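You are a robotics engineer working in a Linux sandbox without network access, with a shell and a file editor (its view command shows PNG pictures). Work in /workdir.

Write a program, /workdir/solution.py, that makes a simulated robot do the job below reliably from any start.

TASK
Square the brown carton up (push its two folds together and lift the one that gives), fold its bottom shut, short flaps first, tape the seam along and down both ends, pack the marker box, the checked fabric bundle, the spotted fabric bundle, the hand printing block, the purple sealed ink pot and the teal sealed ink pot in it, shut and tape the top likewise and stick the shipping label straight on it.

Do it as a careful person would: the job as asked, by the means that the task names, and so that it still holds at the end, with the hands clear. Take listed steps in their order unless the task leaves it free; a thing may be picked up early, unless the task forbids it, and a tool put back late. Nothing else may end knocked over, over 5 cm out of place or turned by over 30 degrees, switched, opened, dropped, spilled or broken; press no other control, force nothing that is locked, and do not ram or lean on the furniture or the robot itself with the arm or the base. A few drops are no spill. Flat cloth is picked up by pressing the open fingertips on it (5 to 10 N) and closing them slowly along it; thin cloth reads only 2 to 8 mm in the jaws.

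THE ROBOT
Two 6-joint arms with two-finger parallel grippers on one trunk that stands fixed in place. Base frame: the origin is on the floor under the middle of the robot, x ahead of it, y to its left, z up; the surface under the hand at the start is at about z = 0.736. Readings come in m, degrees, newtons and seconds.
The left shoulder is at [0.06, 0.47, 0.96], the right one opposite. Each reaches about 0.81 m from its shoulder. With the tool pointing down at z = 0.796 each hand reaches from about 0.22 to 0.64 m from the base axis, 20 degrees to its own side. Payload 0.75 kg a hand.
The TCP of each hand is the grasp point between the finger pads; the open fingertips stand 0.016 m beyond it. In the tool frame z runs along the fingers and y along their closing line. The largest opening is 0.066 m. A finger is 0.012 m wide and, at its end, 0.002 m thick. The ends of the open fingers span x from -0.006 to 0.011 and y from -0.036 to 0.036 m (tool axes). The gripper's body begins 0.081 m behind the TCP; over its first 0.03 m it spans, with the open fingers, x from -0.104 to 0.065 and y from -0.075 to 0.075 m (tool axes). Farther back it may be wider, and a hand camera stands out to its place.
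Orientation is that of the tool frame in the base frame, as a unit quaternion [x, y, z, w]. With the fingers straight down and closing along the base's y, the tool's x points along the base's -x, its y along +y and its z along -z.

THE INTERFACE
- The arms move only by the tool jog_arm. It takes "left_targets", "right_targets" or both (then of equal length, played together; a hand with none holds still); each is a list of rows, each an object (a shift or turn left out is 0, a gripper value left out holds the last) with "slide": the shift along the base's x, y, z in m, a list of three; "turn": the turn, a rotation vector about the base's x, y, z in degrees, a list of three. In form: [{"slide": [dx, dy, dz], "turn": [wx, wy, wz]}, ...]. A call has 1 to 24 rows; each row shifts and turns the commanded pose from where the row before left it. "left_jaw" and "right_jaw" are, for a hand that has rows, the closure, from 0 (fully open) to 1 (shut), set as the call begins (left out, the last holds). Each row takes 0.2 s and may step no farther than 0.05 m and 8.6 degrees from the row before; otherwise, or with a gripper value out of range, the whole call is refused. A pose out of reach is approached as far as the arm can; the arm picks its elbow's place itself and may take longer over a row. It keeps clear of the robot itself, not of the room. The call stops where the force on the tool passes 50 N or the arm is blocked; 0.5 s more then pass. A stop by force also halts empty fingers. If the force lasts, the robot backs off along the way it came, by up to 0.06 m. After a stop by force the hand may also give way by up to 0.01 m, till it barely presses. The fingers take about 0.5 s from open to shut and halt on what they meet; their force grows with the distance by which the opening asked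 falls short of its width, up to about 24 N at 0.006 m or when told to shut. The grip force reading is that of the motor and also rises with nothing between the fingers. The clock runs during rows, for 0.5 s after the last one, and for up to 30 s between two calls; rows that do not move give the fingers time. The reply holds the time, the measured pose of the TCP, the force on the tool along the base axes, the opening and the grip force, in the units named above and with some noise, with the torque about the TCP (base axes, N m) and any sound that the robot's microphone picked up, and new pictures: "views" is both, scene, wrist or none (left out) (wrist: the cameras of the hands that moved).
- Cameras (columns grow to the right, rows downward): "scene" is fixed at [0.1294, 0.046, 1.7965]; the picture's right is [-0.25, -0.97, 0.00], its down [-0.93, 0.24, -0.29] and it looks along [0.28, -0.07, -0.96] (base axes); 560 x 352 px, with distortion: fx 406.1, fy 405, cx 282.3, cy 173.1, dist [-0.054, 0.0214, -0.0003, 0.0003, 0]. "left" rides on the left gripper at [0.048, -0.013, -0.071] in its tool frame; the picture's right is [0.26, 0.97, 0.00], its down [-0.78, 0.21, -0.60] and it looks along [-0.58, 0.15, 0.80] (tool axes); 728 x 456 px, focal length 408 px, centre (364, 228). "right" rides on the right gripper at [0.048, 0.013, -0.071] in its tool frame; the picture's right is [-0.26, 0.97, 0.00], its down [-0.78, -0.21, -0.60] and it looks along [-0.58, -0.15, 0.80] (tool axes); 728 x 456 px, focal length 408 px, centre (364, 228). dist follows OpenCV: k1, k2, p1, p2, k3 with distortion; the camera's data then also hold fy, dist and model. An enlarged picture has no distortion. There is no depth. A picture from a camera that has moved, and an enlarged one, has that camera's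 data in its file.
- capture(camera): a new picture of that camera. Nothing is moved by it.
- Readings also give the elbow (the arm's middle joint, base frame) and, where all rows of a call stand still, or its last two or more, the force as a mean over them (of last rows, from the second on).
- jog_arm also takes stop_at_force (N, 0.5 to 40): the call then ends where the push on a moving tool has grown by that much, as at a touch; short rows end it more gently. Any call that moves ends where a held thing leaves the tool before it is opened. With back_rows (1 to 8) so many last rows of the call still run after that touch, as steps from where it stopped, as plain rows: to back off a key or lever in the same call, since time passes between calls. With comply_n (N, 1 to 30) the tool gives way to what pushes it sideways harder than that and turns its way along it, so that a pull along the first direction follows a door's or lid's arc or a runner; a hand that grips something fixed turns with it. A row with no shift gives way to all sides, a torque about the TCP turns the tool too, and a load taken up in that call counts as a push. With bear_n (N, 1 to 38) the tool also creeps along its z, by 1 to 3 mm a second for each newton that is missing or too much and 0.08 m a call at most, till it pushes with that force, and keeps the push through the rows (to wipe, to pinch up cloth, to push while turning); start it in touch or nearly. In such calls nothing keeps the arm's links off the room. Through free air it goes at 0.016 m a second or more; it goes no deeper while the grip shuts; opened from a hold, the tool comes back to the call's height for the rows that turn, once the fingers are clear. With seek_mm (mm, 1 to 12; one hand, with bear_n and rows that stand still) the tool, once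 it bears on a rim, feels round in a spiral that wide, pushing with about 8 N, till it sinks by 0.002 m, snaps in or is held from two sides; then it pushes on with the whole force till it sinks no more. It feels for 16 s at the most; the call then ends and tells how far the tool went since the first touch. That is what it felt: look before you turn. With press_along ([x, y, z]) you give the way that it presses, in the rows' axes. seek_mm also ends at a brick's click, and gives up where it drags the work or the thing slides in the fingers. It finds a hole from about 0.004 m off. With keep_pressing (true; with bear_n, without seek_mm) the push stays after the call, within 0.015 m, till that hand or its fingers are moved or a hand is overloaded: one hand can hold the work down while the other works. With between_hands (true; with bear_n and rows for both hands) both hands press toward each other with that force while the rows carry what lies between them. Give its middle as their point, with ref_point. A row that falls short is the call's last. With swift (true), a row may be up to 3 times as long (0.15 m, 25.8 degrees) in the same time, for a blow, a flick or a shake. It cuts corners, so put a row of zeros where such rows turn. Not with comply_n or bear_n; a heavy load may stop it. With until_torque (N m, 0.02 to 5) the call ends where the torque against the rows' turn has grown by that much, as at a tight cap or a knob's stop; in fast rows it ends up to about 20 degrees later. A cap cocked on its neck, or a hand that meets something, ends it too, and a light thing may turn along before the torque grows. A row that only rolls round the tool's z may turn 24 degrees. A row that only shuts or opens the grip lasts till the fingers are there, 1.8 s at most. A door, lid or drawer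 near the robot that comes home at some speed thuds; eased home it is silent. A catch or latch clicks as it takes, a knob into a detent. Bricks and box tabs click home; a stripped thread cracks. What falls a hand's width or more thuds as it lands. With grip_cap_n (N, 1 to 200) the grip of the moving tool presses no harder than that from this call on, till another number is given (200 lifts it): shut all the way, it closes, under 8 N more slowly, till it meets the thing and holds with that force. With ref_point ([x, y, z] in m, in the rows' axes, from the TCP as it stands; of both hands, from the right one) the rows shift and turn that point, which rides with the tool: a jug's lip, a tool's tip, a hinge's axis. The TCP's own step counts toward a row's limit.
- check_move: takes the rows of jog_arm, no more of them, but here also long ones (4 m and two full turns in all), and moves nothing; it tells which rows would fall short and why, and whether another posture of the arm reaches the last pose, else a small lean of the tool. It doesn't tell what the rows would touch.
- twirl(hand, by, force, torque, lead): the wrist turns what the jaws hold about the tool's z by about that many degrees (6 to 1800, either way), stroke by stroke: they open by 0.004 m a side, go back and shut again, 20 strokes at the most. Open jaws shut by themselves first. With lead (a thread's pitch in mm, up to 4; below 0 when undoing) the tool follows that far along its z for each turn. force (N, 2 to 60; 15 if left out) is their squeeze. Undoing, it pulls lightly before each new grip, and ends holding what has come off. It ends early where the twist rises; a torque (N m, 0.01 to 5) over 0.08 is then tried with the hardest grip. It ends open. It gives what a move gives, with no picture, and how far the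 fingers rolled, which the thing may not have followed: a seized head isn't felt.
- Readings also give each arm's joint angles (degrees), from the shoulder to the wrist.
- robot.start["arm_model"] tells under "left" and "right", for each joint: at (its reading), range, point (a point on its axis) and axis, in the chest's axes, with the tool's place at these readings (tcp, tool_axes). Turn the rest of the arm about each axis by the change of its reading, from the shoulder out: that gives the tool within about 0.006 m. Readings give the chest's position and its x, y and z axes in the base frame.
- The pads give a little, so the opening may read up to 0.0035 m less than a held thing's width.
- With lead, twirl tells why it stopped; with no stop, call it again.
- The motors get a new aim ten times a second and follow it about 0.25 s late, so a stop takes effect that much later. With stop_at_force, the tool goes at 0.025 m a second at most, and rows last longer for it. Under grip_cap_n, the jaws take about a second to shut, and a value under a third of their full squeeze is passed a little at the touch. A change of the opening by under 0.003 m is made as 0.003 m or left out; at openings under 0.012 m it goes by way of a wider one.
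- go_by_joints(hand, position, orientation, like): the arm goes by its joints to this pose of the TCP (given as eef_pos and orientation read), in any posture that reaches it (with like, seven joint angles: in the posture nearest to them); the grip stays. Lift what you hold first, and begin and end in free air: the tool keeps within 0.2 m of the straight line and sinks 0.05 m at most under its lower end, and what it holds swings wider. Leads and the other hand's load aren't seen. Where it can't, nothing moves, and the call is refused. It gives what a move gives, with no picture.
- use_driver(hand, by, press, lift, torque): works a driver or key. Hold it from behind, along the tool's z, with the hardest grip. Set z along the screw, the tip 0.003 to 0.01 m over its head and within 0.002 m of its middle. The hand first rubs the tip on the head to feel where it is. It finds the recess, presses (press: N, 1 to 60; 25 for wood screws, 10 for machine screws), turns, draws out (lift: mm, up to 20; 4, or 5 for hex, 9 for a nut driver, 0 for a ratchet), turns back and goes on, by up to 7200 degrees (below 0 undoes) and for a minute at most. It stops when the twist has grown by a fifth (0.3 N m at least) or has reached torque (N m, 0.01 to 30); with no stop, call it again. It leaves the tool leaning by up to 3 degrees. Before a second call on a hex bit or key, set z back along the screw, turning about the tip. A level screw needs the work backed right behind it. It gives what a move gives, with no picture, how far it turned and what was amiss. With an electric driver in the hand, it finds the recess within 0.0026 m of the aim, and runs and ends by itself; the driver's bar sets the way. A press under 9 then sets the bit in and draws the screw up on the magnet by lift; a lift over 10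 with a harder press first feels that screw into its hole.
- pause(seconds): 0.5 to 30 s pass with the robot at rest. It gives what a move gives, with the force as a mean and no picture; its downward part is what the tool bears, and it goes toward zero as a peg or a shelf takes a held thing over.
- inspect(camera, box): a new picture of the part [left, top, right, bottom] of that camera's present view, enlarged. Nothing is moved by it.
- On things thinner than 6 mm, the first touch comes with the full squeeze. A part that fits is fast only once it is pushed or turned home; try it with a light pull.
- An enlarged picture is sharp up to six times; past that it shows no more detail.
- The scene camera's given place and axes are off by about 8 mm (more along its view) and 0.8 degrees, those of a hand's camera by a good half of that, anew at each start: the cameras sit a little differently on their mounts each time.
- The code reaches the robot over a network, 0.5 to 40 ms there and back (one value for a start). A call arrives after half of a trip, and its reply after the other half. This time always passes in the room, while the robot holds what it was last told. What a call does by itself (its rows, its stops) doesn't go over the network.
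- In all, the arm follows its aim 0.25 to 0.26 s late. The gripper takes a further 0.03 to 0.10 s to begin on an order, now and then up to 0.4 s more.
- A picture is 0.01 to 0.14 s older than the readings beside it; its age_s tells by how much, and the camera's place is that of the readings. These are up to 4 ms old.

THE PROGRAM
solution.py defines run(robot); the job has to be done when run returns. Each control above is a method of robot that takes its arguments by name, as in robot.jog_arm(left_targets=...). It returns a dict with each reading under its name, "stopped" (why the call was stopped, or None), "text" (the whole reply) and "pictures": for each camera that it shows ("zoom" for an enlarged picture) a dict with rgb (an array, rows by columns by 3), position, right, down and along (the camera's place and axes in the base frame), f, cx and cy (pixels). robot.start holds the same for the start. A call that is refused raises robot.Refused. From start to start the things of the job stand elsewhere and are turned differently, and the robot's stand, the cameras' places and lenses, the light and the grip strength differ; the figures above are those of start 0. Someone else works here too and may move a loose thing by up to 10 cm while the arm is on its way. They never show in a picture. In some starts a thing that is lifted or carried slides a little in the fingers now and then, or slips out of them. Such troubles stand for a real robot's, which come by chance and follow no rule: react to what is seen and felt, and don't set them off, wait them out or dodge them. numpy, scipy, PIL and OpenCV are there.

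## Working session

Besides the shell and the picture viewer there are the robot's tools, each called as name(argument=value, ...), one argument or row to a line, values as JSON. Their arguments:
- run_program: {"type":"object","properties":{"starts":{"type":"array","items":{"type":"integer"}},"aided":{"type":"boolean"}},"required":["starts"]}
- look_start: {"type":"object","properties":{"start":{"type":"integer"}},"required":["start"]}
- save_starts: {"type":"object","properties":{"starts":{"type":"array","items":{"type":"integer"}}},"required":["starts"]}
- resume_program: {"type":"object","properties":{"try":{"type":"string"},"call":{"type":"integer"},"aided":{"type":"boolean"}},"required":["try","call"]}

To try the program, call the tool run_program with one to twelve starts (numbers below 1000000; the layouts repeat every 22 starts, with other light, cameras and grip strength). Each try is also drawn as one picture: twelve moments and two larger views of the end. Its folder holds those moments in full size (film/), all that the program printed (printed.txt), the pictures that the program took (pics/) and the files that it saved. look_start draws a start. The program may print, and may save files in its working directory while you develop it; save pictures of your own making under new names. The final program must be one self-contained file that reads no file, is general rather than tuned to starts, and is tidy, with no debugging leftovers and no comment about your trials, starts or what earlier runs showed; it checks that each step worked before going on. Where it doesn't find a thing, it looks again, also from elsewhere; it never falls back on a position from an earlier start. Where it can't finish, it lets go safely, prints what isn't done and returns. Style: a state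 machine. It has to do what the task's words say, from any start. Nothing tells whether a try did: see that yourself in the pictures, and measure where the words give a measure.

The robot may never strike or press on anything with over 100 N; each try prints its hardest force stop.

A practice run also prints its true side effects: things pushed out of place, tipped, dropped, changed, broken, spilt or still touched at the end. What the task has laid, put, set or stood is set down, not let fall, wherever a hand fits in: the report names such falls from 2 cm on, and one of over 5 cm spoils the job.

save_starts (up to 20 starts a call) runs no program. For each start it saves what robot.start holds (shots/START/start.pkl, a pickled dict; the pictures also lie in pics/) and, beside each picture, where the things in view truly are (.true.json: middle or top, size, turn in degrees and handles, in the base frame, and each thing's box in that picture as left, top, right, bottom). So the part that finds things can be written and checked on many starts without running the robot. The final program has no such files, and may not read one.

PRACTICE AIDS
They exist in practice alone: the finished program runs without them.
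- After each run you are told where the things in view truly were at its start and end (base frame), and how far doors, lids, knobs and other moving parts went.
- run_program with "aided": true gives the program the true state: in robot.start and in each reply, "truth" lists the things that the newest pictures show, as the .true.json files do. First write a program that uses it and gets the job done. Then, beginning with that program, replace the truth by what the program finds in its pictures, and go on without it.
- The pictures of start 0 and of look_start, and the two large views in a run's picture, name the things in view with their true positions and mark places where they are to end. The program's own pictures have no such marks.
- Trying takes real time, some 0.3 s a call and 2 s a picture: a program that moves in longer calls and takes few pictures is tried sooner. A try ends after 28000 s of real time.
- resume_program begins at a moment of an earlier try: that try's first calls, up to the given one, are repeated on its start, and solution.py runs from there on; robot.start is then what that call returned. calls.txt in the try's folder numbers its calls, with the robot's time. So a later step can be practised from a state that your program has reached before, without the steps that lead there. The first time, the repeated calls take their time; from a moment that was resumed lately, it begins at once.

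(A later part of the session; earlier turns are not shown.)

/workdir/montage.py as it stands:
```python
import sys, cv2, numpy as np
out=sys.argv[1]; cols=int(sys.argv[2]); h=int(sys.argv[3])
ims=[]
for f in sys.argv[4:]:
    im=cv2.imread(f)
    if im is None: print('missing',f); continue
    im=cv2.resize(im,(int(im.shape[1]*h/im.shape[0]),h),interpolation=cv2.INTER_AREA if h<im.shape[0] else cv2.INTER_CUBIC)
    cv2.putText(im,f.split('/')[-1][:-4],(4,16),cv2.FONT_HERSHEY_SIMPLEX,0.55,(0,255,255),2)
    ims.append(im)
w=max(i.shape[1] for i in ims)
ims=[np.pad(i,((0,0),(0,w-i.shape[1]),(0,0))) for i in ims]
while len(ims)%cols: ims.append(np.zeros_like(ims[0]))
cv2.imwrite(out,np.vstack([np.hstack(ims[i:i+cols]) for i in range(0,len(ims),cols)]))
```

```bash
cd /workdir && cat dev/mk.sh dev/jobhooks.py dev/last.sh dev/from.sh dev/moved.sh dev/sheet.sh dev/tr.py dev/cv.py dev/ed.py
```

```text
#!/bin/bash
# mk.sh 'python config lines' [extra files]
cd /workdir/dev; c="$1"; shift; (cat ../src/*.py jobhooks.py "$@"; echo; echo "$c") > ../solution.py; python3 -m py_compile ../solution.py


import pickle, glob, traceback
np.set_printoptions(precision=4,suppress=True,linewidth=200)
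LOG=[]; RESUME=None; STOP=None; SNAPS=(); BASE=[0]
import builtins
def print(*a,**k):
    with open('dev.txt','a') as f: builtins.print(*a,file=f,**k)
def N(): return BASE[0]+len(LOG)
_call=Rig.call
def _logged(self,control,**kw):
    try: r=_call(self,control,**kw)
    except Trouble:
        LOG.append(dict(n=N()+1,name=control,kw=kw,r={},pics={})); raise
    LOG.append(dict(n=N()+1,name=control,kw=kw,goal={a.name:a.goal_q for a in self.arms},q={a.name:a.q for a in self.arms},push={a.name:a.push for a in self.arms},
        r={k:v for k,v in r.items() if k!='pictures'},pics={k:{a:b for a,b in v.items() if a!='rgb'} for k,v in (r.get('pictures') or {}).items()}))
    if r.get('stopped'): print(N(),'STOPPED',r['stopped'][:100])
    for line in r.get('text','').split('\n'):
        if ('heard' in line and 'rip' not in line and 'snap' not in line) or 'short' in line: print(N(),'NOTE',line[:170])
    return r
Rig.call=_logged
VIEWS={}
_view=Rig.view_of
def _viewed(self,picture,arm=None):
    v=_view(self,picture,arm)
    if picture is not self.scene_picture and v.tint is not None:
        VIEWS[N()]=dict(pic={k:x for k,x in picture.items() if k!='rgb'},png=cv2.imencode('.png',v.rgb)[1],pose=tuple(v.pose),tint=v.tint,cam=arm.name if arm else 'zoom')
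    return v
Rig.view_of=_viewed
LASTFIT=[None]; _fit=fit
def fit(*a,**k): LASTFIT[0]=_fit(*a,**k); return LASTFIT[0]
def truths():
    for e in LOG[::-1]:
        if e['r'].get('truth'): return e['r']['truth']
    return []
def truth(name):
    for e in LOG[::-1]:
        for t in e['r'].get('truth') or []:
            if t['name']==name: return t
def wall():
    w=[x['now'] if 'back' not in x['name'] else 180-x['now'] for x in truths() if x['name'].endswith('wall')]; return w[0] if w else None
def flapstate(): return ' '.join(f"{x['name'].split()[2][0]}{x['name'].split()[3][0]}{x['now']:.0f}" for x in truths() if 'flap' in x['name'] and abs(x['now'])>2.5 and abs(x['now']-90)>0.7)
def cstat(job,tag=''):
    t=truth('brown carton'); c=job.carton
    if not t: return
    mine=min((c.pose.at(*(s*(HALF_WIDE*heading(c.corner-90)+X*BOARD/2)+UP*(c.rim-WALL/2))) for s in (1,-1)),key=lambda p:norm(p-t['centre']))
    print(f"   {N()} {tag} seen {c.pose.p[:2].round(3)} {bearing(c.pose.R[:,1])-90:.0f} th {c.corner:.0f}/{wall() and round(wall())} err {np.round((mine-t['centre'])*1000)} {wrap(bearing(c.pose.R[:,1])-t['yaw'],180):.1f} t{t['tilt']} {flapstate()}")
def show(job,tag,*arms):
    for a in arms or job.rig.arms:
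        print(f'   {N()} {tag} {a.name[0]}',a.q.round(),'e',np.round((a.pose.p-a.goal.p)*1000,1),'F',np.round(job.rig.reply[a.name+'_ft_force']),'op',round(a.opening*1000,1))
def snap(job,name,centre=None,radius=0.24):
    v=job.rig.overlook(np.asarray(job.carton.middle if centre is None else centre,float),radius); cv2.imwrite(f's{N():03d}_{name}.png',v.rgb[:,:,::-1]); return v
def wsnap(job,name,arm):
    v=job.rig.look(arm); cv2.imwrite(f's{N():03d}_{name}.png',v.rgb[:,:,::-1]); return v
def lab(job,tag,arm=None):
    if arm: wsnap(job,'lw_'+tag,arm)
    B=job.carton.lid.then(LABEL_PLACE) if job.right.goal.p[1]>-0.25 or tag=='done' else job.label.pose
    snap(job,'l_'+tag,B.p,0.12); t=truth('shipping label')
    print('  ',N(),tag,np.round(B.local(t['centre'])*1000),round(wrap(t['yaw']+90-B.yaw,180)),t['tilt'],np.round((np.array(t['foot_top_z'])-B.p[2])*1000),'op',job.right.opening,'e',np.round((job.right.pose.p-job.right.goal.p)@B.R*1000))
def drawn(v,pieces,col=(0,255,255)):
    im=v.rgb.copy(); cv2.drawContours(im,cv2.findContours(outline(v,pieces),1,2)[0],-1,col,1); return im
class _P(pickle.Pickler):
    def persistent_id(s,o):
        if o is ROBOT: return 'ROBOT'
        if isinstance(o,type) and globals().get(o.__name__) is o and o is not Counter: return o.__name__
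class _U(pickle.Unpickler):
    def persistent_load(s,n): return globals()[n]
class DevJob(Job):
    def step(self,state):
        name=state.__name__; self.count=getattr(self,'count',Counter()); key=f'{name}{self.count[name] or ""}'
        with open(f'state_{key}.pkl','wb') as f: _P(f).dump((N(),name,self.__dict__))
        self.count[name]+=1
        print(f'== {N()} {key} t={self.rig.reply["clock"]:.0f} k={self.crease_strength:.2f}')
        if key==STOP: return None
        after=super().step(state)
        if SNAPS=='all' or name in SNAPS or after is None:
            if self.carton: snap(self,key); print('      ',flapstate())
        return after
    def see_carton(self,*a,**k):
        try: return super().see_carton(*a,**k)
        finally: cstat(self)
    def see_lying_carton(self,*a,**k):
        try: return super().see_lying_carton(*a,**k)
        finally: cstat(self)
    def see_flat_carton(self,*a,**k):
        try: return super().see_flat_carton(*a,**k)
        finally: cstat(self)
    def check_carton(self,view,pieces):
        region=outline(view,pieces); print(f'      card {share(view,CARD,region):.2f} table {share(view,("table",),region):.3f}',end=''); super().check_carton(view,pieces)
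    def see_gun_in_hand(self):
        super().see_gun_in_hand(); t=truth('red tape gun')
        if t: print('   gun err',np.round((self.right.pose.then(self.gun_in_hand).local(t['centre'])-(-0.1415,0.0505,-0.002))*1000),t['tilt'])
    def confirm(self,thing,v,*a):
        p=thing.refine([v],thing.pose)
        ts=[t for t in truths() if t['name'][-7:]==thing.name[-7:]]; t=min(ts,key=lambda t:norm(t['centre']-p.p),default=None); off=vec(-0.1415,0.0505,0)*(thing is self.gun)
        if t: print('   ',thing.name[:6],'scene',((thing.pose.local(t['centre'])-off)*1000).round()[:2],round(wrap(thing.pose.yaw-t['yaw'],90)),'hand',((p.local(t['centre'])-off)*1000).round()[:2],round(wrap(p.yaw-t['yaw'],90)),f'sh {share(v,thing.colours,outline(v,thing.at(p))):.2f}')
        super().confirm(thing,v,*a)
    def confirm_carton(self,*a):
        try: super().confirm_carton(*a)
        finally: print('    cc',(LASTFIT[0]*(1000,1000,1)).round(1))
    def see_label_in_hand(self):
        try: return super().see_label_in_hand()
        finally: print('    lh',(LASTFIT[0]*(1000,1000,1)).round(1))
    def check_label(self):
        try: return super().check_label()
        finally: lab(self,'done')
    def stow_good(self):
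        after=super().stow_good(); self.rig.overlook(self.carton.middle,0.2)
        print('    in:',*[f"{t['name'][:4]} {(self.carton.pose.local(t['centre'])*1000).round()} {t.get('tilt')}" for t in truths() if 'carton' not in t['name'] and np.abs(self.carton.pose.local(t['centre'])).max()<0.12],flapstate())
        return after
    def lay_tape(self,*a):
        n=N(); s=self.rig.sounds['snap']; r=super().lay_tape(*a); print(f'   rips {r} snaps {self.rig.sounds["snap"]-s} calls {N()-n}',(self.carton.lid.local(self.right.pose.at(*self.gun_in_hand.p))*1000).round()); return r
    def feel_table(self,poses):
        t=self.table; super().feel_table(poses); print(f"   table seen {t:.4f} felt {self.left.table:.4f} {self.right.table:.4f} edge {self.edge.p[0]:.3f} {self.edge.yaw:.0f}")
def run(robot):
    global ROBOT
    ROBOT=robot
    try:
        if RESUME:
            job=DevJob.__new__(DevJob)
            BASE[0],name,d=_U(open(f'/workdir/runs/{RESUME[0]}/state_{RESUME[1]}.pkl','rb')).load(); d.pop('remedy',0); job.__dict__.update(d)
            if 'patch' in globals(): patch(job)
            state=getattr(job,RESUME[2] if len(RESUME)>2 else name)
            while state: state=job.step(state)
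        else: job=DevJob(robot); job.run()
        with open('state_end.pkl','wb') as f: _P(f).dump((N(),'end',job.__dict__))
        print('end',N())
    except Exception: print(traceback.format_exc()[-900:])
    finally: pickle.dump(LOG,open('log.pkl','wb')); pickle.dump(VIEWS,open('views.pkl','wb'))
#!/bin/bash
cd /workdir; n=$(ls runs | sort | tail -1 | cut -d_ -f1); for d in runs/${n}_*; do echo "--- $d"; grep -v '^ *$' $d/dev.txt | sed 's/  */ /g' | tail -${1:-1000}; done
#!/bin/bash
# from.sh key : dev.txt of the last run from that state on
cd /workdir; n=$(ls runs | sort | tail -1 | cut -d_ -f1); for d in runs/${n}_*; do echo "--- $d"; if grep -q "^== [0-9]* $1 " $d/dev.txt; then sed -n "/^== [0-9]* $1 /,\$p" $d/dev.txt; else tail -5 $d/dev.txt; fi | grep -v '^ *$' | sed 's/  */ /g' | cut -c1-220; done
#!/bin/bash
/workdir/dev/last.sh | sed 's/[lrfb]b9[01] //g; s/\[ /[/g; s/ \]/]/g' | cut -c1-${1:-90} | awk '{k=$5 $6 $7 $9 $11; if (k!=p || $2!="th") print; p=k}'
#!/bin/bash
# sheet.sh cols height [run] [glob]
cd /workdir; d=${3:-$(ls -dt runs/* | head -1)}; rm -f tmp/m.png; python3 montage.py tmp/m.png ${1:-3} ${2:-330} $d/${4:-s*}.png 2>/dev/null
exec(open('/workdir/dev/lib.py').read())
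class U(pickle.Unpickler):
    def persistent_load(s,n): return globals().get(n)
def state(run,st,key):
    n,name,d=U(open(f'{rundir(run,st)}/state_{key}.pkl','rb')).load(); j=Job.__new__(Job); j.__dict__.update(d); j.n=n; return j
def trace(run,st,key,count,hands='lr',skip=0,frame=None):
    j=state(run,st,key); S=frame or j.carton.pose; L=[e for e in getlog(run,st) if j.n+skip<e['n']<=j.n+skip+count]
    for e in L:
        if 'q' not in e or e['name'] in('inspect','capture'): continue
        s=f"{e['n']}"
        for n,side in (('left',1),('right',-1)):
            if n[0] not in hands: continue
            P,G=tool_pose(side,e['q'][n]),tool_pose(side,e['goal'][n]); i=lambda v:' '.join(str(int(round(x))) for x in v)
            s+=f" | {n[0]} tip {i(S.local(P.at(*TIP))*1000)} e {i((P.at(*TIP)-G.at(*TIP))@S.R*1000)} rot {i(turn_of(P.R@G.R.T)@S.R)} push {i(e['push'][n]@S.R)} F {i(-np.array(e['r'][n+'_ft_force'])@S.R)} op {e['r'][n+'_opening']*1000:.1f}"
        print(s,e['r'].get('heard') or '')
if __name__=='__main__' and len(sys.argv)>1:
    a=sys.argv; trace(int(a[1]),int(a[2]),a[3],int(a[4]),*(a[5:6] or ['lr']),*map(int,a[6:7]))
exec(open('/workdir/dev/tr.py').read().replace("__name__=='__main__'","False"))
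def hand_parts(op,skip=0.0):
    P={}
    for s in (1,-1):
        pts=[]
        for d in (skip,0.06,0.065,0.09):
            w,t=np.interp(d,[0,0.065],[0.006,0.027]),np.interp(d,[0,0.06],[0.002,0.027])
            pts+=[(0.0025*(1-d/0.09)+x,s*(op/2+y),d) for x in (-w,w) for y in (0,t)]
        P['f+' if s>0 else 'f-']=pts
    P['rail']=brick((-0.018,-0.075,0.09),(0.018,0.075,0.114)); P['cam']=brick((0.03,-0.026,0.086),(0.064,0.026,0.108))
    P['block']=[(x,y,d) for x,d in ((-0.106,0.112),(-0.115,0.133),(-0.075,0.152),(-0.03,0.125),(-0.03,0.15)) for y in (-0.024,0.024)]
    P['wrist']=brick((-0.038,-0.032,0.114),(0.03,0.032,0.24))
    return {k:np.array(v,float)*vec(1,1,-1)+TIP*UP for k,v in P.items()}
_c=np.array([heading(a) for a in range(0,360,3)]); _r=np.random.default_rng(0).normal(size=(500,3))
DIRS=np.vstack([_c,_c[:,[2,0,1]],_c[:,[1,2,0]],_r/np.linalg.norm(_r,axis=1)[:,None]])
def cgap(A,B,R=np.eye(3)):
    U=DIRS@R.T; return ((A@U.T).min(0)-(B@U.T).max(0)).max()
def carton_parts(c,folds):
    P={}
    for n,f,a in zip('LRBF',c.flaps,folds):
        ax=lambda a:np.column_stack([f.axis,f.outward(a),np.cross(f.axis,f.outward(a))])
        if a is not None: P[n]=(f.sheet(a,FLAP),ax(a))
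        P[n+'w']=(f.sheet(0,-c.pose.local(f.hinge)[2]),ax(0))
    return P
def worst(pose,op,parts,skip=0.02,ignore=()):
    H={k:pose.points(v) for k,v in hand_parts(op,skip).items()}; best=(9,'')
    for n,(B,R) in parts.items():
        U=DIRS@R.T; m=(B@U.T).max(0)
        for k,A in H.items():
            if k+n in ignore or k[0]+n in ignore: continue
            g=((A@U.T).min(0)-m).max()
            if g<best[0]: best=(g,k+n)
    return best
def w(*a,**k): g,n=worst(*a,**k); return f'{g*1000:.0f}{n}'
def sub(p,a,b,count=1):
    p='/workdir/'+p if '/' in p else [f for f in __import__('glob').glob('/workdir/src/*.py') if p in f][0]
    s=open(p).read(); assert a in s,('missing',a[:70]); assert count!=1 or s.count(a)==1,('many',a[:70]); open(p,'w').write(s.replace(a,b))
def span(p,a,b,new):
    p='/workdir/'+p if '/' in p else [f for f in __import__('glob').glob('/workdir/src/*.py') if p in f][0]
    s=open(p).read(); i=s.index(a); j=s.index(b,i) if b else len(s); open(p,'w').write(s[:i]+new+s[j:])
```

```bash
cd /workdir && dev/last.sh | cut -c1-150; cat dev/lib.py; ls runs/098_start3 runs/098_start3/film
```

```text
--- runs/098_start0
== 0 get_ready t=0 k=1.25
 card 0.97 table 0.017 42 seen [ 0.565 -0.041] -1 th 2/None err [-3. -1. -0.] -0.5 t0 
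== 42 take_stock t=65 k=1.25
== 58 line_up t=65 k=1.25
 card 0.97 table 0.018 59 seen [ 0.565 -0.041] -0 th 2/None err [-4. -1. 0.] -0.3 t0 
 cc [ 0.1 0.5 -0.1]
 table seen 0.7365 felt 0.7367 0.7358 edge 0.250 -0
== 73 square_up t=92 k=1.25
 card 0.97 table 0.018 92 seen [0.575 0. ] 2 th 45/None err [-3. -1. -0.] -0.1 t0 
== 93 stand_up t=118 k=1.25
 cc [-0.3 -0.5 -0. ]
 card 0.89 table 0.037 107 seen [ 0.395 -0.042] -4 th 72/72 err [-1. -1. -1.] 0.1 t90 
== 107 push_square t=142 k=1.25
 card 0.87 table 0.033 115 seen [ 0.389 -0.073] -3 th 91/92 err [-2. -0. 0.] 0.8 t90 
== 115 fold_left t=155 k=1.25
 card 0.95 table 0.027 132 seen [ 0.389 -0.071] -4 th 91/91 err [-1. 0. 0.] 0.3 t90 lb88
== 132 fold_right t=175 k=0.99
 lb92 bb45 rb88
== 144 carry_over t=196 k=0.99
 card 0.91 table 0.020 145 seen [ 0.388 -0.06 ] -4 th 90/89 err [-3. -0. -1.] -0.2 t90 lb92 bb45 rb88
 card 0.77 table 0.023 154 seen [ 0.417 -0.049] 50 th 90/89 err [-2. -0. -4.] 0.3 t90 lb89 bb44 rb88
== 154 fold_front t=215 k=0.99
== 162 fold_back t=226 k=1.04
 card 0.88 table 0.011 166 seen [ 0.417 -0.052] 52 th 90/89 err [-3. -1. 0.] 0.4 t90 bb22
 card 0.64 table 0.010 178 seen [ 0.414 -0.056] 52 th 90/89 err [-3. -0. 1.] -0.1 t90 
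== 178 take_gun t=253 k=0.72
 tape g scene [2. 2.] 0 hand [ 2. -2.] -3 sh 0.79
189 STOPPED stopped in row 5 (right hand): the force on the tool passed its limit at 50 N (the readings are from
take_gun: stopped in row 5 (right hand): the force on the tool passed its limit at 50 N (the readings are from after the stop); the commanded pose is 
end 190
--- runs/098_start11
== 0 get_ready t=0 k=1.25
 card 0.96 table 0.017 42 seen [ 0.526 -0.09 ] -13 th 2/None err [-1. 4. 5.] 1.0 t0 
== 42 take_stock t=65 k=1.25
== 58 line_up t=65 k=1.25
 card 0.96 table 0.013 59 seen [ 0.527 -0.09 ] -13 th 2/None err [0. 5. 0.] 0.9 t0 
 cc [0.1 0.4 0.2]
 table seen 0.7316 felt 0.7331 0.7334 edge 0.261 -5
== 74 square_up t=95 k=1.25
 card 0.98 table 0.003 92 seen [0.585 0.162] 29 th 2/40 err [ 1. 20. -38.] 1.1 t19 
== 93 stand_up t=118 k=1.25
 cc [ 2.8 7.1 -1.6]
99 STOPPED stopped in row 4 (right hand): the force on the tool passed its limit at 51 N (the readings are from
stand_up: stopped in row 4 (right hand): the force on the tool passed its limit at 51 N (the readings are from after the stop); the commanded pose is 
end 100
--- runs/098_start13
== 0 get_ready t=0 k=1.25
 card 0.98 table 0.007 42 seen [0.611 0.029] 9 th 2/None err [ 3. 3. -6.] 1.1 t0 
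== 42 take_stock t=65 k=1.25
== 58 line_up t=65 k=1.25
 card 0.97 table 0.014 59 seen [0.61 0.029] 9 th 2/None err [2. 3. 2.] 1.2 t0 
 cc [0.3 0.1 0. ]
 table seen 0.7445 felt 0.7427 0.7425 edge 0.355 7
== 75 square_up t=92 k=1.25
90 NOTE heard: thud
 card 0.98 table 0.005 93 seen [ 0.585 -0.021] 0 th 57/None err [2. 1. 0.] 1.2 t0 
== 94 stand_up t=114 k=1.25
 cc [-0.2 0.2 0.2]
 card 0.78 table 0.039 108 seen [ 0.426 -0.029] -4 th 73/74 err [ 5. 2. -0.] 1.3 t90 
== 108 push_square t=138 k=1.25
 card 0.71 table 0.070 116 seen [ 0.419 -0.056] -3 th 90/91 err [2. 3. 4.] 1.0 t89 
== 116 fold_left t=151 k=1.25
 card 0.93 table 0.031 132 seen [ 0.416 -0.05 ] -3 th 87/88 err [3. 2. 5.] 1.1 t89 lb79
== 132 fold_right t=171 k=0.85
 lb88 bb43 rb88
== 144 carry_over t=192 k=0.94
 card 0.92 table 0.013 145 seen [ 0.411 -0.049] -3 th 90/89 err [-0. -0. 5.] 0.8 t88 lb88 bb43 rb88
 card 0.90 table 0.013 154 seen [ 0.452 -0.083] 44 th 90/89 err [ 4. 2. -0.] 1.1 t90 lb88 bb42 rb87
== 154 fold_front t=211 k=0.94
== 162 fold_back t=221 k=0.91
 card 0.91 table 0.009 166 seen [ 0.465 -0.083] 50 th 90/89 err [ 5. 3. -0.] 0.6 t90 bb22
 card 0.75 table 0.007 178 seen [ 0.455 -0.094] 50 th 90/89 err [5. 3. 1.] 0.4 t90 
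== 178 take_gun t=248 k=0.66
 tape g scene [-8. -3.] 1 hand [-17. 1.] 8 sh 0.50
take_gun: the tape gun has been moved
end 189
--- runs/098_start17
== 0 get_ready t=0 k=1.25
 card 0.97 table 0.011 42 seen [ 0.564 -0.11 ] 7 th 2/None err [-2. -2. 2.] 0.7 t0 
== 42 take_stock t=66 k=1.25
== 58 line_up t=66 k=1.25
 card 0.97 table 0.009 59 seen [ 0.566 -0.111] 7 th 2/None err [ 0. -2. -1.] 0.5 t0 
 cc [-0.6 1.7 -0. ]
 table seen 0.7333 felt 0.7322 0.7328 edge 0.281 -6
== 75 square_up t=96 k=1.25
 card 0.97 table 0.012 96 seen [ 0.57 -0.063] 3 th 44/None err [-0. -3. -2.] -0.2 t0 
== 97 stand_up t=125 k=1.25
 cc [-0. -0.4 0.3]
 card 0.87 table 0.040 112 seen [ 0.399 -0.105] -4 th 68/68 err [ 3. 4. -9.] -1.1 t91 bt3
== 112 push_square t=149 k=1.25
 card 0.82 table 0.052 120 seen [ 0.386 -0.141] -3 th 86/90 err [ 1. 3. -8.] 0.4 t90 
 card 0.82 table 0.047 125 seen [ 0.387 -0.141] -2 th 86/89 err [ 0. 2. -7.] 0.7 t90 
 card 0.82 table 0.040 130 seen [ 0.388 -0.138] -3 th 82/86 err [ 1. 3. -6.] 0.1 t90 bb3
 card 0.82 table 0.042 135 seen [ 0.388 -0.137] -3 th 83/85 err [ 0. 0. -6.] 0.0 t90 bb4
push_square: the carton does not stay square
 bb4
end 136
--- runs/098_start18
== 0 get_ready t=0 k=1.25
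 card 0.97 table 0.023 42 seen [ 0.573 -0.084] -4 th 2/None err [-1. 3. 2.] 0.6 t0 
== 42 take_stock t=67 k=1.25
== 58 line_up t=67 k=1.25
 card 0.97 table 0.018 59 seen [ 0.573 -0.086] -5 th 2/None err [-0. 2. -1.] 0.1 t0 
 cc [0.1 0.1 0.2]
 table seen 0.7335 felt 0.7334 0.7332 edge 0.261 -5
== 74 square_up t=95 k=1.25
 card 0.97 table 0.017 94 seen [ 0.576 -0.029] 1 th 43/None err [-1. 1. -1.] 0.3 t0 
== 95 stand_up t=123 k=1.25
 cc [ 0.4 0.4 -0.1]
 card 0.89 table 0.046 109 seen [ 0.397 -0.064] -3 th 64/65 err [ 1. -1. -1.] 1.7 t90 
== 109 push_square t=147 k=1.25
 card 0.86 table 0.054 117 seen [ 0.389 -0.081] -2 th 74/76 err [ 1. -0. -1.] 2.1 t90 
 card 0.86 table 0.060 122 seen [ 0.39 -0.082] -2 th 75/77 err [ 1. -1. -1.] 2.0 t90 bb3
 card 0.85 table 0.065 127 seen [ 0.39 -0.083] -2 th 76/77 err [ 1. -1. -1.] 1.6 t90 bb3
 card 0.84 table 0.068 132 seen [ 0.391 -0.086] -2 th 77/78 err [ 1. 0. -1.] 1.9 t90 bb4
push_square: the carton does not stay square
 bb4
end 133
--- runs/098_start3
== 0 get_ready t=0 k=1.25
 card 0.95 table 0.008 42 seen [ 0.574 -0.05 ] -12 th 2/None err [ 2. -1. -4.] 0.4 t0 
== 42 take_stock t=66 k=1.25
== 58 line_up t=66 k=1.25
 card 0.95 table 0.011 59 seen [ 0.572 -0.051] -12 th 2/None err [ 1. -1. 1.] -0.4 t0 
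 cc [ 0.8 0.3 -0. ]
 table seen 0.7411 felt 0.7398 0.7417 edge 0.276 4
== 75 square_up t=94 k=1.25
 card 0.95 table 0.015 94 seen [0.58 0.045] 1 th 45/None err [ 2. -2. 1.] -0.6 t0 
== 95 stand_up t=121 k=1.25
 cc [-0. -0.7 -0. ]
 card 0.85 table 0.038 109 seen [ 0.395 -0.023] -3 th 69/70 err [ 1. -0. -1.] 0.6 t90 
== 109 push_square t=144 k=1.25
 card 0.80 table 0.053 117 seen [ 0.387 -0.059] -2 th 93/94 err [ 0. -2. -1.] 1.1 t90 
 card 0.80 table 0.062 122 seen [ 0.388 -0.033] -1 th 75/76 err [ 1. -3. -0.] 1.8 t90 bb3
 card 0.79 table 0.069 127 seen [ 0.386 -0.035] -1 th 77/79 err [ 0. -1. -0.] 0.7 t90 bb4
 card 0.81 table 0.045 132 seen [ 0.384 -0.066] -2 th 100/101 err [ 0. 0. -0.] 1.0 t90 
push_square: the carton does not stay square
end 133
--- runs/098_start4
== 0 get_ready t=0 k=1.25
 card 0.96 table 0.020 42 seen [0.505 0.029] 12 th 2/None err [-7. -1. 5.] 1.0 t0 
== 42 take_stock t=65 k=1.25
== 58 line_up t=65 k=1.25
 card 0.97 table 0.014 59 seen [0.506 0.029] 12 th 2/None err [-6. 0. -1.] 0.6 t0 
 cc [ 1.1 -0.5 0.2]
 table seen 0.7305 felt 0.7298 0.7297 edge 0.249 6
== 74 square_up t=94 k=1.25
 card 0.97 table 0.019 93 seen [0.576 0.022] 0 th 44/None err [-3. -2. -1.] 0.4 t0 
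== 94 stand_up t=121 k=1.25
 cc [-0.5 0.2 -0.1]
 card 0.88 table 0.031 108 seen [ 0.395 -0.014] -3 th 66/67 err [-2. -1. -2.] 0.7 t90 
== 108 push_square t=144 k=1.25
 card 0.87 table 0.024 116 seen [ 0.387 -0.035] -3 th 80/81 err [-2. 0. -2.] 1.1 t90 
 card 0.86 table 0.031 121 seen [ 0.387 -0.04 ] -3 th 83/84 err [-2. 0. -2.] 0.9 t90 bb3
 card 0.85 table 0.035 126 seen [ 0.387 -0.041] -3 th 83/84 err [-2. 1. -2.] 1.0 t90 bb4
 card 0.85 table 0.038 131 seen [ 0.388 -0.04 ] -3 th 84/85 err [-2. 0. -2.] 0.8 t90 bb4
push_square: the carton does not stay square
 bb4
end 132
--- runs/098_start6
== 0 get_ready t=0 k=1.25
 card 0.96 table 0.019 42 seen [ 0.579 -0.068] -5 th 2/None err [-7. 1. -1.] 0.1 t0 
== 42 take_stock t=66 k=1.25
== 58 line_up t=66 k=1.25
 card 0.97 table 0.015 59 seen [ 0.58 -0.068] -5 th 2/None err [-7. 2. -4.] 0.1 t0 
 cc [ 0.2 -0.1 0. ]
 table seen 0.7328 felt 0.7329 0.7335 edge 0.267 -5
== 74 square_up t=95 k=1.25
 card 0.97 table 0.013 94 seen [ 0.574 -0.017] 1 th 44/None err [-6. 1. -4.] 0.4 t0 
== 95 stand_up t=124 k=1.25
 cc [-0.1 -0.3 0.1]
 card 0.85 table 0.036 111 seen [ 0.394 -0.05 ] -5 th 67/68 err [-3. 4. -6.] 0.4 t90 
== 111 push_square t=149 k=1.25
 card 0.77 table 0.073 119 seen [ 0.385 -0.072] -3 th 81/82 err [-4. 3. -5.] 1.4 t89 
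 card 0.79 table 0.057 124 seen [ 0.385 -0.076] -3 th 83/84 err [-4. 3. -5.] 0.7 t90 
 card 0.76 table 0.066 129 seen [ 0.385 -0.081] -3 th 87/88 err [-4. 2. -5.] 0.6 t90 bb3
 card 0.76 table 0.075 134 seen [ 0.385 -0.08 ] -4 th 86/87 err [-4. 3. -4.] 0.4 t90 bb4
push_square: the carton does not stay square
 bb4
end 135
import glob as _g
exec(''.join(open(f).read() for f in sorted(_g.glob('/workdir/src/*.py'))))
import json,pickle,glob,os,sys,time
np.set_printoptions(precision=4,suppress=True,linewidth=200)
def rundir(n,start=None): return glob.glob(f'/workdir/runs/{int(n):03d}_start{"*" if start is None else start}')[0]
def getlog(n,start=None): return pickle.load(open(rundir(n,start)+'/log.pkl','rb'))
def out(im,name='m'): cv2.imwrite(f'/workdir/tmp/{name}.png',np.ascontiguousarray(im[:,:,::-1]))
def loadpic(f):
    f=f[:-4] if f.endswith('.png') else f
    p=json.load(open(f+'.json'))
    p={k:(np.array(v) if isinstance(v,list) else v) for k,v in p.items()}
    p['rgb']=cv2.imread(f+'.png')[:,:,::-1].copy()
    return p
def tile(ims,cols):
    h=max(i.shape[0] for i in ims);w=max(i.shape[1] for i in ims)
    ims=[np.pad(i,((0,h-i.shape[0]),(0,w-i.shape[1]),(0,0))) for i in ims]
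    while len(ims)%cols: ims.append(np.zeros_like(ims[0]))
    return np.vstack([np.hstack(ims[i:i+cols]) for i in range(0,len(ims),cols)])
def getview(n,start,call):
    V=pickle.load(open(rundir(n,start)+'/views.pkl','rb')); d=V[call if call>=0 else sorted(V)[call]]
    return View(dict(d['pic'],rgb=cv2.imdecode(d['png'],1)),Pose(*d['pose']),d['tint'])
COL=dict(table=(0,90,0),grey=(90,90,90),card=(200,140,60),tape=(255,200,0),red=(255,0,0),blue=(0,0,255),teal=(0,200,200),purple=(160,0,255),pink=(255,120,200),green=(0,255,0),lilac=(200,180,255),white=(255,255,255))
def classes(v):
    im=np.zeros_like(v.rgb)
    for k,c in COL.items(): im[v.colours[k]]=c
    return im
def drawn(v,pieces,col=(0,255,255),im=None):
    im=v.rgb.copy() if im is None else im
    cv2.drawContours(im,cv2.findContours(outline(v,pieces),1,2)[0],-1,col,1); return im
runs/098_start3:
calls.txt
dev.txt
film
film.png
log.pkl
pics
printed.txt
s095_square_up.png
s133_push_square.png
solution.py
state_end.pkl
state_get_ready.pkl
state_line_up.pkl
state_push_square.pkl
state_square_up.pkl
state_stand_up.pkl
state_take_stock.pkl
views.pkl

runs/098_start3/film:
00_0s.png
01_14s.png
02_36s.png
03_49s.png
04_63s.png
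05_78s.png
06_94s.png
07_107s.png
08_121s.png
09_136s.png
10_160s.png
11_174s.png
```

```bash
cd /workdir && for s in 3 18 4; do echo "-- $s"; python3 dev/tr.py 98 $s push_square 24; done; python3 montage.py tmp/m.png 3 400 runs/098_start3/s133* runs/098_start18/s133* runs/098_start4/s132* runs/098_start3/film/10* runs/098_start18/film/10* runs/098_start18/film/11*
```

```text
-- 3
110 | l tip 148 458 442 e -1 -1 0 rot 0 0 0 push 0 0 0 F 7 -1 2 op 0.0 | r tip 82 -67 236 e 4 -3 5 rot 1 0 -1 push 0 0 0 F -3 -1 -7 op 2.5 
111 | l tip 144 371 467 e 0 -1 1 rot 0 0 0 push 0 0 0 F 6 0 0 op 0.0 | r tip 82 -67 236 e 5 -3 5 rot 1 0 -1 push 0 0 0 F -3 -1 -6 op 2.5 
112 | l tip -27 163 292 e -1 1 -1 rot 0 0 0 push 0 0 0 F 9 -4 2 op 0.0 | r tip 82 -67 236 e 5 -3 5 rot 1 0 -1 push 0 0 0 F -4 0 -6 op 2.5 
113 | l tip -25 162 214 e 1 0 1 rot 0 0 0 push 0 0 0 F -1 -1 -4 op 0.0 | r tip 83 -65 237 e 3 -2 3 rot 0 0 -1 push 0 0 0 F 12 10 3 op 2.5 
114 | l tip -23 91 213 e 3 1 0 rot 0 0 1 push 0 0 0 F 8 -7 -1 op 0.0 | r tip 83 -65 237 e 2 -2 3 rot 0 0 0 push 0 0 0 F 12 10 3 op 2.5 
115 | l tip -24 89 213 e 2 0 0 rot 0 0 0 push 0 0 0 F 7 -6 -2 op 0.0 | r tip 80 -66 236 e 4 -3 7 rot 1 0 0 push 0 0 0 F -12 -8 -4 op 2.6 
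116 | l tip -26 121 215 e 0 -1 2 rot 0 0 0 push 0 0 0 F -11 6 3 op 0.0 | r tip 80 -66 236 e 4 -3 7 rot 1 0 0 push 0 0 0 F -13 -7 -3 op 2.6 
118 | l tip -26 121 215 e -1 0 2 rot 0 0 0 push 0 0 0 F -10 5 4 op 0.0 | r tip 82 -64 236 e 1 0 2 rot 0 0 0 push 0 0 0 F 12 9 3 op 2.5 
119 | l tip -23 97 214 e 3 3 1 rot 0 0 1 push 0 0 0 F 9 -7 0 op 0.0 | r tip 82 -64 236 e 2 0 2 rot 0 0 0 push 0 0 0 F 9 8 2 op 2.5 
120 | l tip -24 96 214 e 2 1 1 rot 0 0 0 push 0 0 0 F 6 -5 0 op 0.0 | r tip 77 -66 235 e 2 -2 8 rot 1 0 0 push 0 0 0 F -11 -7 -4 op 2.6 
121 | l tip -25 122 213 e 1 0 0 rot 0 0 0 push 0 0 0 F -10 5 4 op 0.0 | r tip 77 -66 235 e 2 -2 8 rot 1 0 0 push 0 0 0 F -7 -4 -3 op 2.6 
123 | l tip -25 123 213 e 1 1 0 rot 0 0 0 push 0 0 0 F -11 5 4 op 0.0 | r tip 82 -64 236 e 1 0 2 rot 0 0 0 push 0 0 0 F 10 9 2 op 2.6 
124 | l tip -23 89 211 e 3 4 -2 rot 0 0 0 push 0 0 0 F 8 -8 0 op 0.0 | r tip 81 -64 236 e 0 0 2 rot 0 0 0 push 0 0 0 F 11 9 3 op 2.6 
125 | l tip -24 87 212 e 2 2 -1 rot 0 0 0 push 0 0 0 F 7 -6 -1 op 0.0 | r tip 77 -66 234 e 3 -2 10 rot 1 0 0 push 0 0 0 F -11 -7 -5 op 2.6 
126 | l tip -27 121 212 e -1 0 -1 rot 0 0 0 push 0 0 0 F -10 5 4 op 0.0 | r tip 77 -66 234 e 3 -2 10 rot 1 -1 0 push 0 0 0 F -10 -6 -5 op 2.6 
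128 | l tip -26 122 212 e -1 1 -1 rot 0 0 0 push 0 0 0 F -10 6 2 op 0.0 | r tip 81 -63 236 e 0 0 2 rot 0 0 0 push 0 0 0 F 11 10 4 op 2.5 
129 | l tip -25 79 213 e 1 3 0 rot 0 0 0 push 0 0 0 F 8 -8 -1 op 0.0 | r tip 81 -63 236 e 0 0 2 rot 0 0 0 push 0 0 0 F 12 10 3 op 2.6 
130 | l tip -25 78 213 e 0 2 0 rot 0 0 0 push 0 0 0 F 8 -7 -1 op 0.0 | r tip 77 -65 234 e 3 -2 12 rot 1 0 -1 push 0 0 0 F -12 -8 -6 op 2.9 
131 | l tip -27 123 212 e -1 1 -1 rot 0 0 0 push 0 0 0 F -10 5 4 op 0.0 | r tip 77 -65 234 e 3 -2 12 rot 1 0 -1 push 0 0 0 F -12 -9 -5 op 2.9 
-- 18
110 | l tip 158 460 444 e 1 -2 1 rot 0 0 1 push 0 0 0 F 8 -1 1 op 0.0 | r tip 78 -78 231 e 1 0 1 rot 0 0 0 push 0 0 0 F -4 -1 -5 op 2.5 
111 | l tip 146 373 466 e 1 -2 1 rot 0 0 0 push 0 0 0 F 2 2 -1 op 0.0 | r tip 78 -78 231 e 1 0 1 rot 0 0 0 push 0 0 0 F -4 -1 -5 op 2.5 
112 | l tip -29 167 294 e -1 1 1 rot 0 0 0 push 0 0 0 F 7 -3 2 op 0.0 | r tip 78 -77 231 e 1 0 1 rot 0 0 0 push 0 0 0 F -4 -2 -5 op 2.5 
113 | l tip -29 166 214 e 0 0 1 rot 0 0 0 push 0 0 0 F -1 0 -4 op 0.0 | r tip 79 -77 233 e 0 1 0 rot 0 0 0 push 0 0 0 F 12 6 4 op 2.5 
114 | l tip -26 87 215 e 2 4 2 rot 0 0 0 push 0 0 0 F 7 -7 -1 op 0.0 | r tip 80 -80 233 e 1 -2 1 rot 0 0 0 push 0 0 0 F 11 6 4 op 2.5 
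115 | l tip -26 86 215 e 2 3 2 rot 0 0 0 push 0 0 0 F 7 -7 -1 op 0.0 | r tip 77 -80 231 e 3 -3 3 rot 0 0 0 push 0 0 0 F -12 -6 -1 op 2.5 
116 | l tip -29 116 213 e 0 1 0 rot 0 0 0 push 0 0 0 F -9 7 3 op 0.0 | r tip 75 -78 231 e 1 -1 3 rot 0 -1 0 push 0 0 0 F -9 -4 0 op 2.5 
118 | l tip -29 117 213 e 0 2 0 rot 0 0 0 push 0 0 0 F -10 8 3 op 0.0 | r tip 80 -78 232 e 1 -1 -1 rot 0 0 1 push 0 0 0 F 11 6 4 op 2.5 
119 | l tip -26 77 213 e 2 4 0 rot 0 0 0 push 0 0 0 F 6 -8 -1 op 0.0 | r tip 82 -81 232 e 2 -3 0 rot 0 0 0 push 0 0 0 F 11 7 3 op 2.5 
120 | l tip -26 77 213 e 3 3 0 rot 0 0 0 push 0 0 0 F 7 -8 -2 op 0.0 | r tip 78 -80 231 e 4 -3 5 rot 0 0 0 push 0 0 0 F -12 -5 -3 op 2.5 
121 | l tip -29 115 213 e -1 0 0 rot 0 0 0 push 0 0 0 F -9 7 5 op 0.0 | r tip 76 -78 231 e 2 -1 5 rot 0 0 0 push 0 0 0 F -12 -6 -3 op 2.5 
123 | l tip -29 115 213 e -1 0 0 rot 0 0 0 push 0 0 0 F -10 7 4 op 0.0 | r tip 80 -78 232 e 1 -1 -1 rot 0 -1 1 push 0 0 0 F 12 6 4 op 2.5 
124 | l tip -26 67 212 e 2 2 -1 rot 0 0 0 push 0 0 0 F 7 -8 0 op 0.0 | r tip 82 -80 232 e 3 -3 -1 rot 0 0 0 push 0 0 0 F 11 7 4 op 2.5 
125 | l tip -26 66 212 e 3 1 -1 rot 0 0 0 push 0 0 0 F 4 -6 -3 op 0.0 | r tip 77 -81 231 e 4 -3 7 rot 0 -1 0 push 0 0 0 F -11 -4 -4 op 2.5 
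126 | l tip -28 115 212 e 0 0 -1 rot 0 0 0 push 0 0 0 F -11 8 3 op 0.0 | r tip 76 -78 231 e 3 -1 7 rot 0 -1 0 push 0 0 0 F -11 -5 -3 op 2.5 
128 | l tip -28 116 212 e 0 1 -1 rot 0 0 0 push 0 0 0 F -9 7 4 op 0.0 | r tip 79 -79 233 e 0 -2 0 rot 0 0 1 push 0 0 0 F 11 6 4 op 2.5 
129 | l tip -26 59 212 e 2 4 -1 rot 0 0 0 push 0 0 0 F 7 -8 0 op 0.0 | r tip 82 -82 233 e 3 -5 0 rot 0 0 0 push 0 0 0 F 10 7 2 op 2.5 
130 | l tip -26 59 212 e 2 4 -1 rot 0 0 0 push 0 0 0 F 8 -10 -1 op 0.0 | r tip 78 -82 231 e 6 -4 9 rot 1 -1 0 push 0 0 0 F -11 -3 -6 op 2.7 
131 | l tip -28 116 212 e 0 1 -1 rot 0 0 0 push 0 0 0 F -9 8 3 op 0.0 | r tip 76 -80 231 e 4 -2 9 rot 1 -1 0 push 0 0 0 F -11 -5 -4 op 2.5 
-- 4
109 | l tip 147 458 440 e -1 0 0 rot 0 0 0 push 0 0 0 F 7 -1 1 op 0.0 | r tip 81 -72 234 e 3 1 4 rot 1 0 -1 push 0 0 0 F -8 -4 -10 op 2.5 
110 | l tip 143 371 466 e 0 -1 1 rot 0 0 0 push 0 0 0 F 6 0 1 op 0.0 | r tip 81 -72 234 e 3 1 4 rot 1 0 -1 push 0 0 0 F -9 -5 -10 op 2.5 
111 | l tip -26 164 295 e 1 0 2 rot 0 0 0 push 0 0 0 F 9 -2 2 op 0.0 | r tip 81 -72 234 e 3 1 4 rot 1 0 -1 push 0 0 0 F -8 -5 -10 op 2.5 
112 | l tip -26 164 212 e 1 1 -1 rot 0 0 0 push 0 0 0 F -1 -1 -4 op 0.0 | r tip 80 -73 234 e 0 0 2 rot 0 0 0 push 0 0 0 F 11 9 3 op 2.3 
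113 | l tip -24 89 213 e 3 3 0 rot 0 0 0 push 0 0 0 F 7 -6 -1 op 0.0 | r tip 81 -75 234 e 1 -2 1 rot 0 0 0 push 0 0 0 F 12 9 2 op 2.5 
114 | l tip -24 88 213 e 3 3 0 rot 0 0 0 push 0 0 0 F 7 -6 -2 op 0.0 | r tip 78 -75 234 e 2 -2 6 rot 0 0 0 push 0 0 0 F -13 -9 -4 op 2.5 
115 | l tip -28 118 213 e 0 1 0 rot 0 0 0 push 0 0 0 F -9 5 5 op 0.0 | r tip 78 -75 234 e 2 -2 6 rot 0 0 0 push 0 0 0 F -13 -8 -4 op 2.5 
117 | l tip -28 118 213 e 0 1 0 rot 0 0 0 push 0 0 0 F -9 7 4 op 0.0 | r tip 80 -74 234 e -1 -1 1 rot 0 0 0 push 0 0 0 F 12 8 4 op 2.3 
118 | l tip -25 80 213 e 2 3 0 rot 0 0 0 push 0 0 0 F 7 -7 -2 op 0.0 | r tip 82 -75 234 e 1 -3 1 rot 0 0 0 push 0 0 0 F 11 9 3 op 2.5 
119 | l tip -25 79 213 e 3 3 0 rot 0 0 0 push 0 0 0 F 7 -7 -2 op 0.0 | r tip 79 -75 234 e 3 -3 8 rot 1 -1 0 push 0 0 0 F -12 -7 -4 op 2.5 
120 | l tip -27 118 213 e 1 0 0 rot 0 0 0 push 0 0 0 F -10 6 4 op 0.0 | r tip 78 -74 234 e 3 -2 8 rot 1 -1 0 push 0 0 0 F -10 -7 -4 op 2.5 
122 | l tip -27 118 213 e 0 0 0 rot 0 0 0 push 0 0 0 F -10 5 5 op 0.0 | r tip 81 -73 234 e 0 0 2 rot 0 0 0 push 0 0 0 F 12 8 3 op 2.3 
123 | l tip -25 71 214 e 2 4 1 rot 0 0 0 push 0 0 0 F 7 -7 -2 op 0.0 | r tip 83 -75 234 e 2 -2 2 rot 0 0 0 push 0 0 0 F 10 10 3 op 2.5 
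124 | l tip -25 70 214 e 2 3 1 rot 0 0 0 push 0 0 0 F 7 -6 -1 op 0.0 | r tip 78 -76 234 e 4 -3 10 rot 1 0 -1 push 0 0 0 F -13 -7 -6 op 2.5 
125 | l tip -28 117 213 e 0 -1 0 rot 0 0 0 push 0 0 0 F -9 7 4 op 0.0 | r tip 78 -76 234 e 4 -3 10 rot 1 -1 -1 push 0 0 0 F -12 -7 -4 op 2.5 
127 | l tip -27 117 213 e 0 -1 0 rot 0 0 0 push 0 0 0 F -8 5 4 op 0.0 | r tip 80 -73 234 e 0 -1 1 rot 0 0 0 push 0 0 0 F 12 8 2 op 2.3 
128 | l tip -24 61 213 e 3 3 0 rot 0 0 1 push 0 0 0 F 7 -9 -1 op 0.0 | r tip 83 -76 234 e 3 -4 1 rot 0 0 0 push 0 0 0 F 9 8 2 op 2.5 
129 | l tip -25 60 213 e 3 2 0 rot 0 0 1 push 0 0 0 F 8 -7 -1 op 0.0 | r tip 81 -76 234 e 7 -4 12 rot 1 0 -2 push 0 0 0 F -12 -6 -7 op 3.0 
130 | l tip -26 118 212 e 1 0 -1 rot 0 0 0 push 0 0 0 F -8 6 5 op 0.0 | r tip 79 -74 233 e 5 -2 12 rot 1 -1 -1 push 0 0 0 F -11 -6 -7 op 2.5 
```

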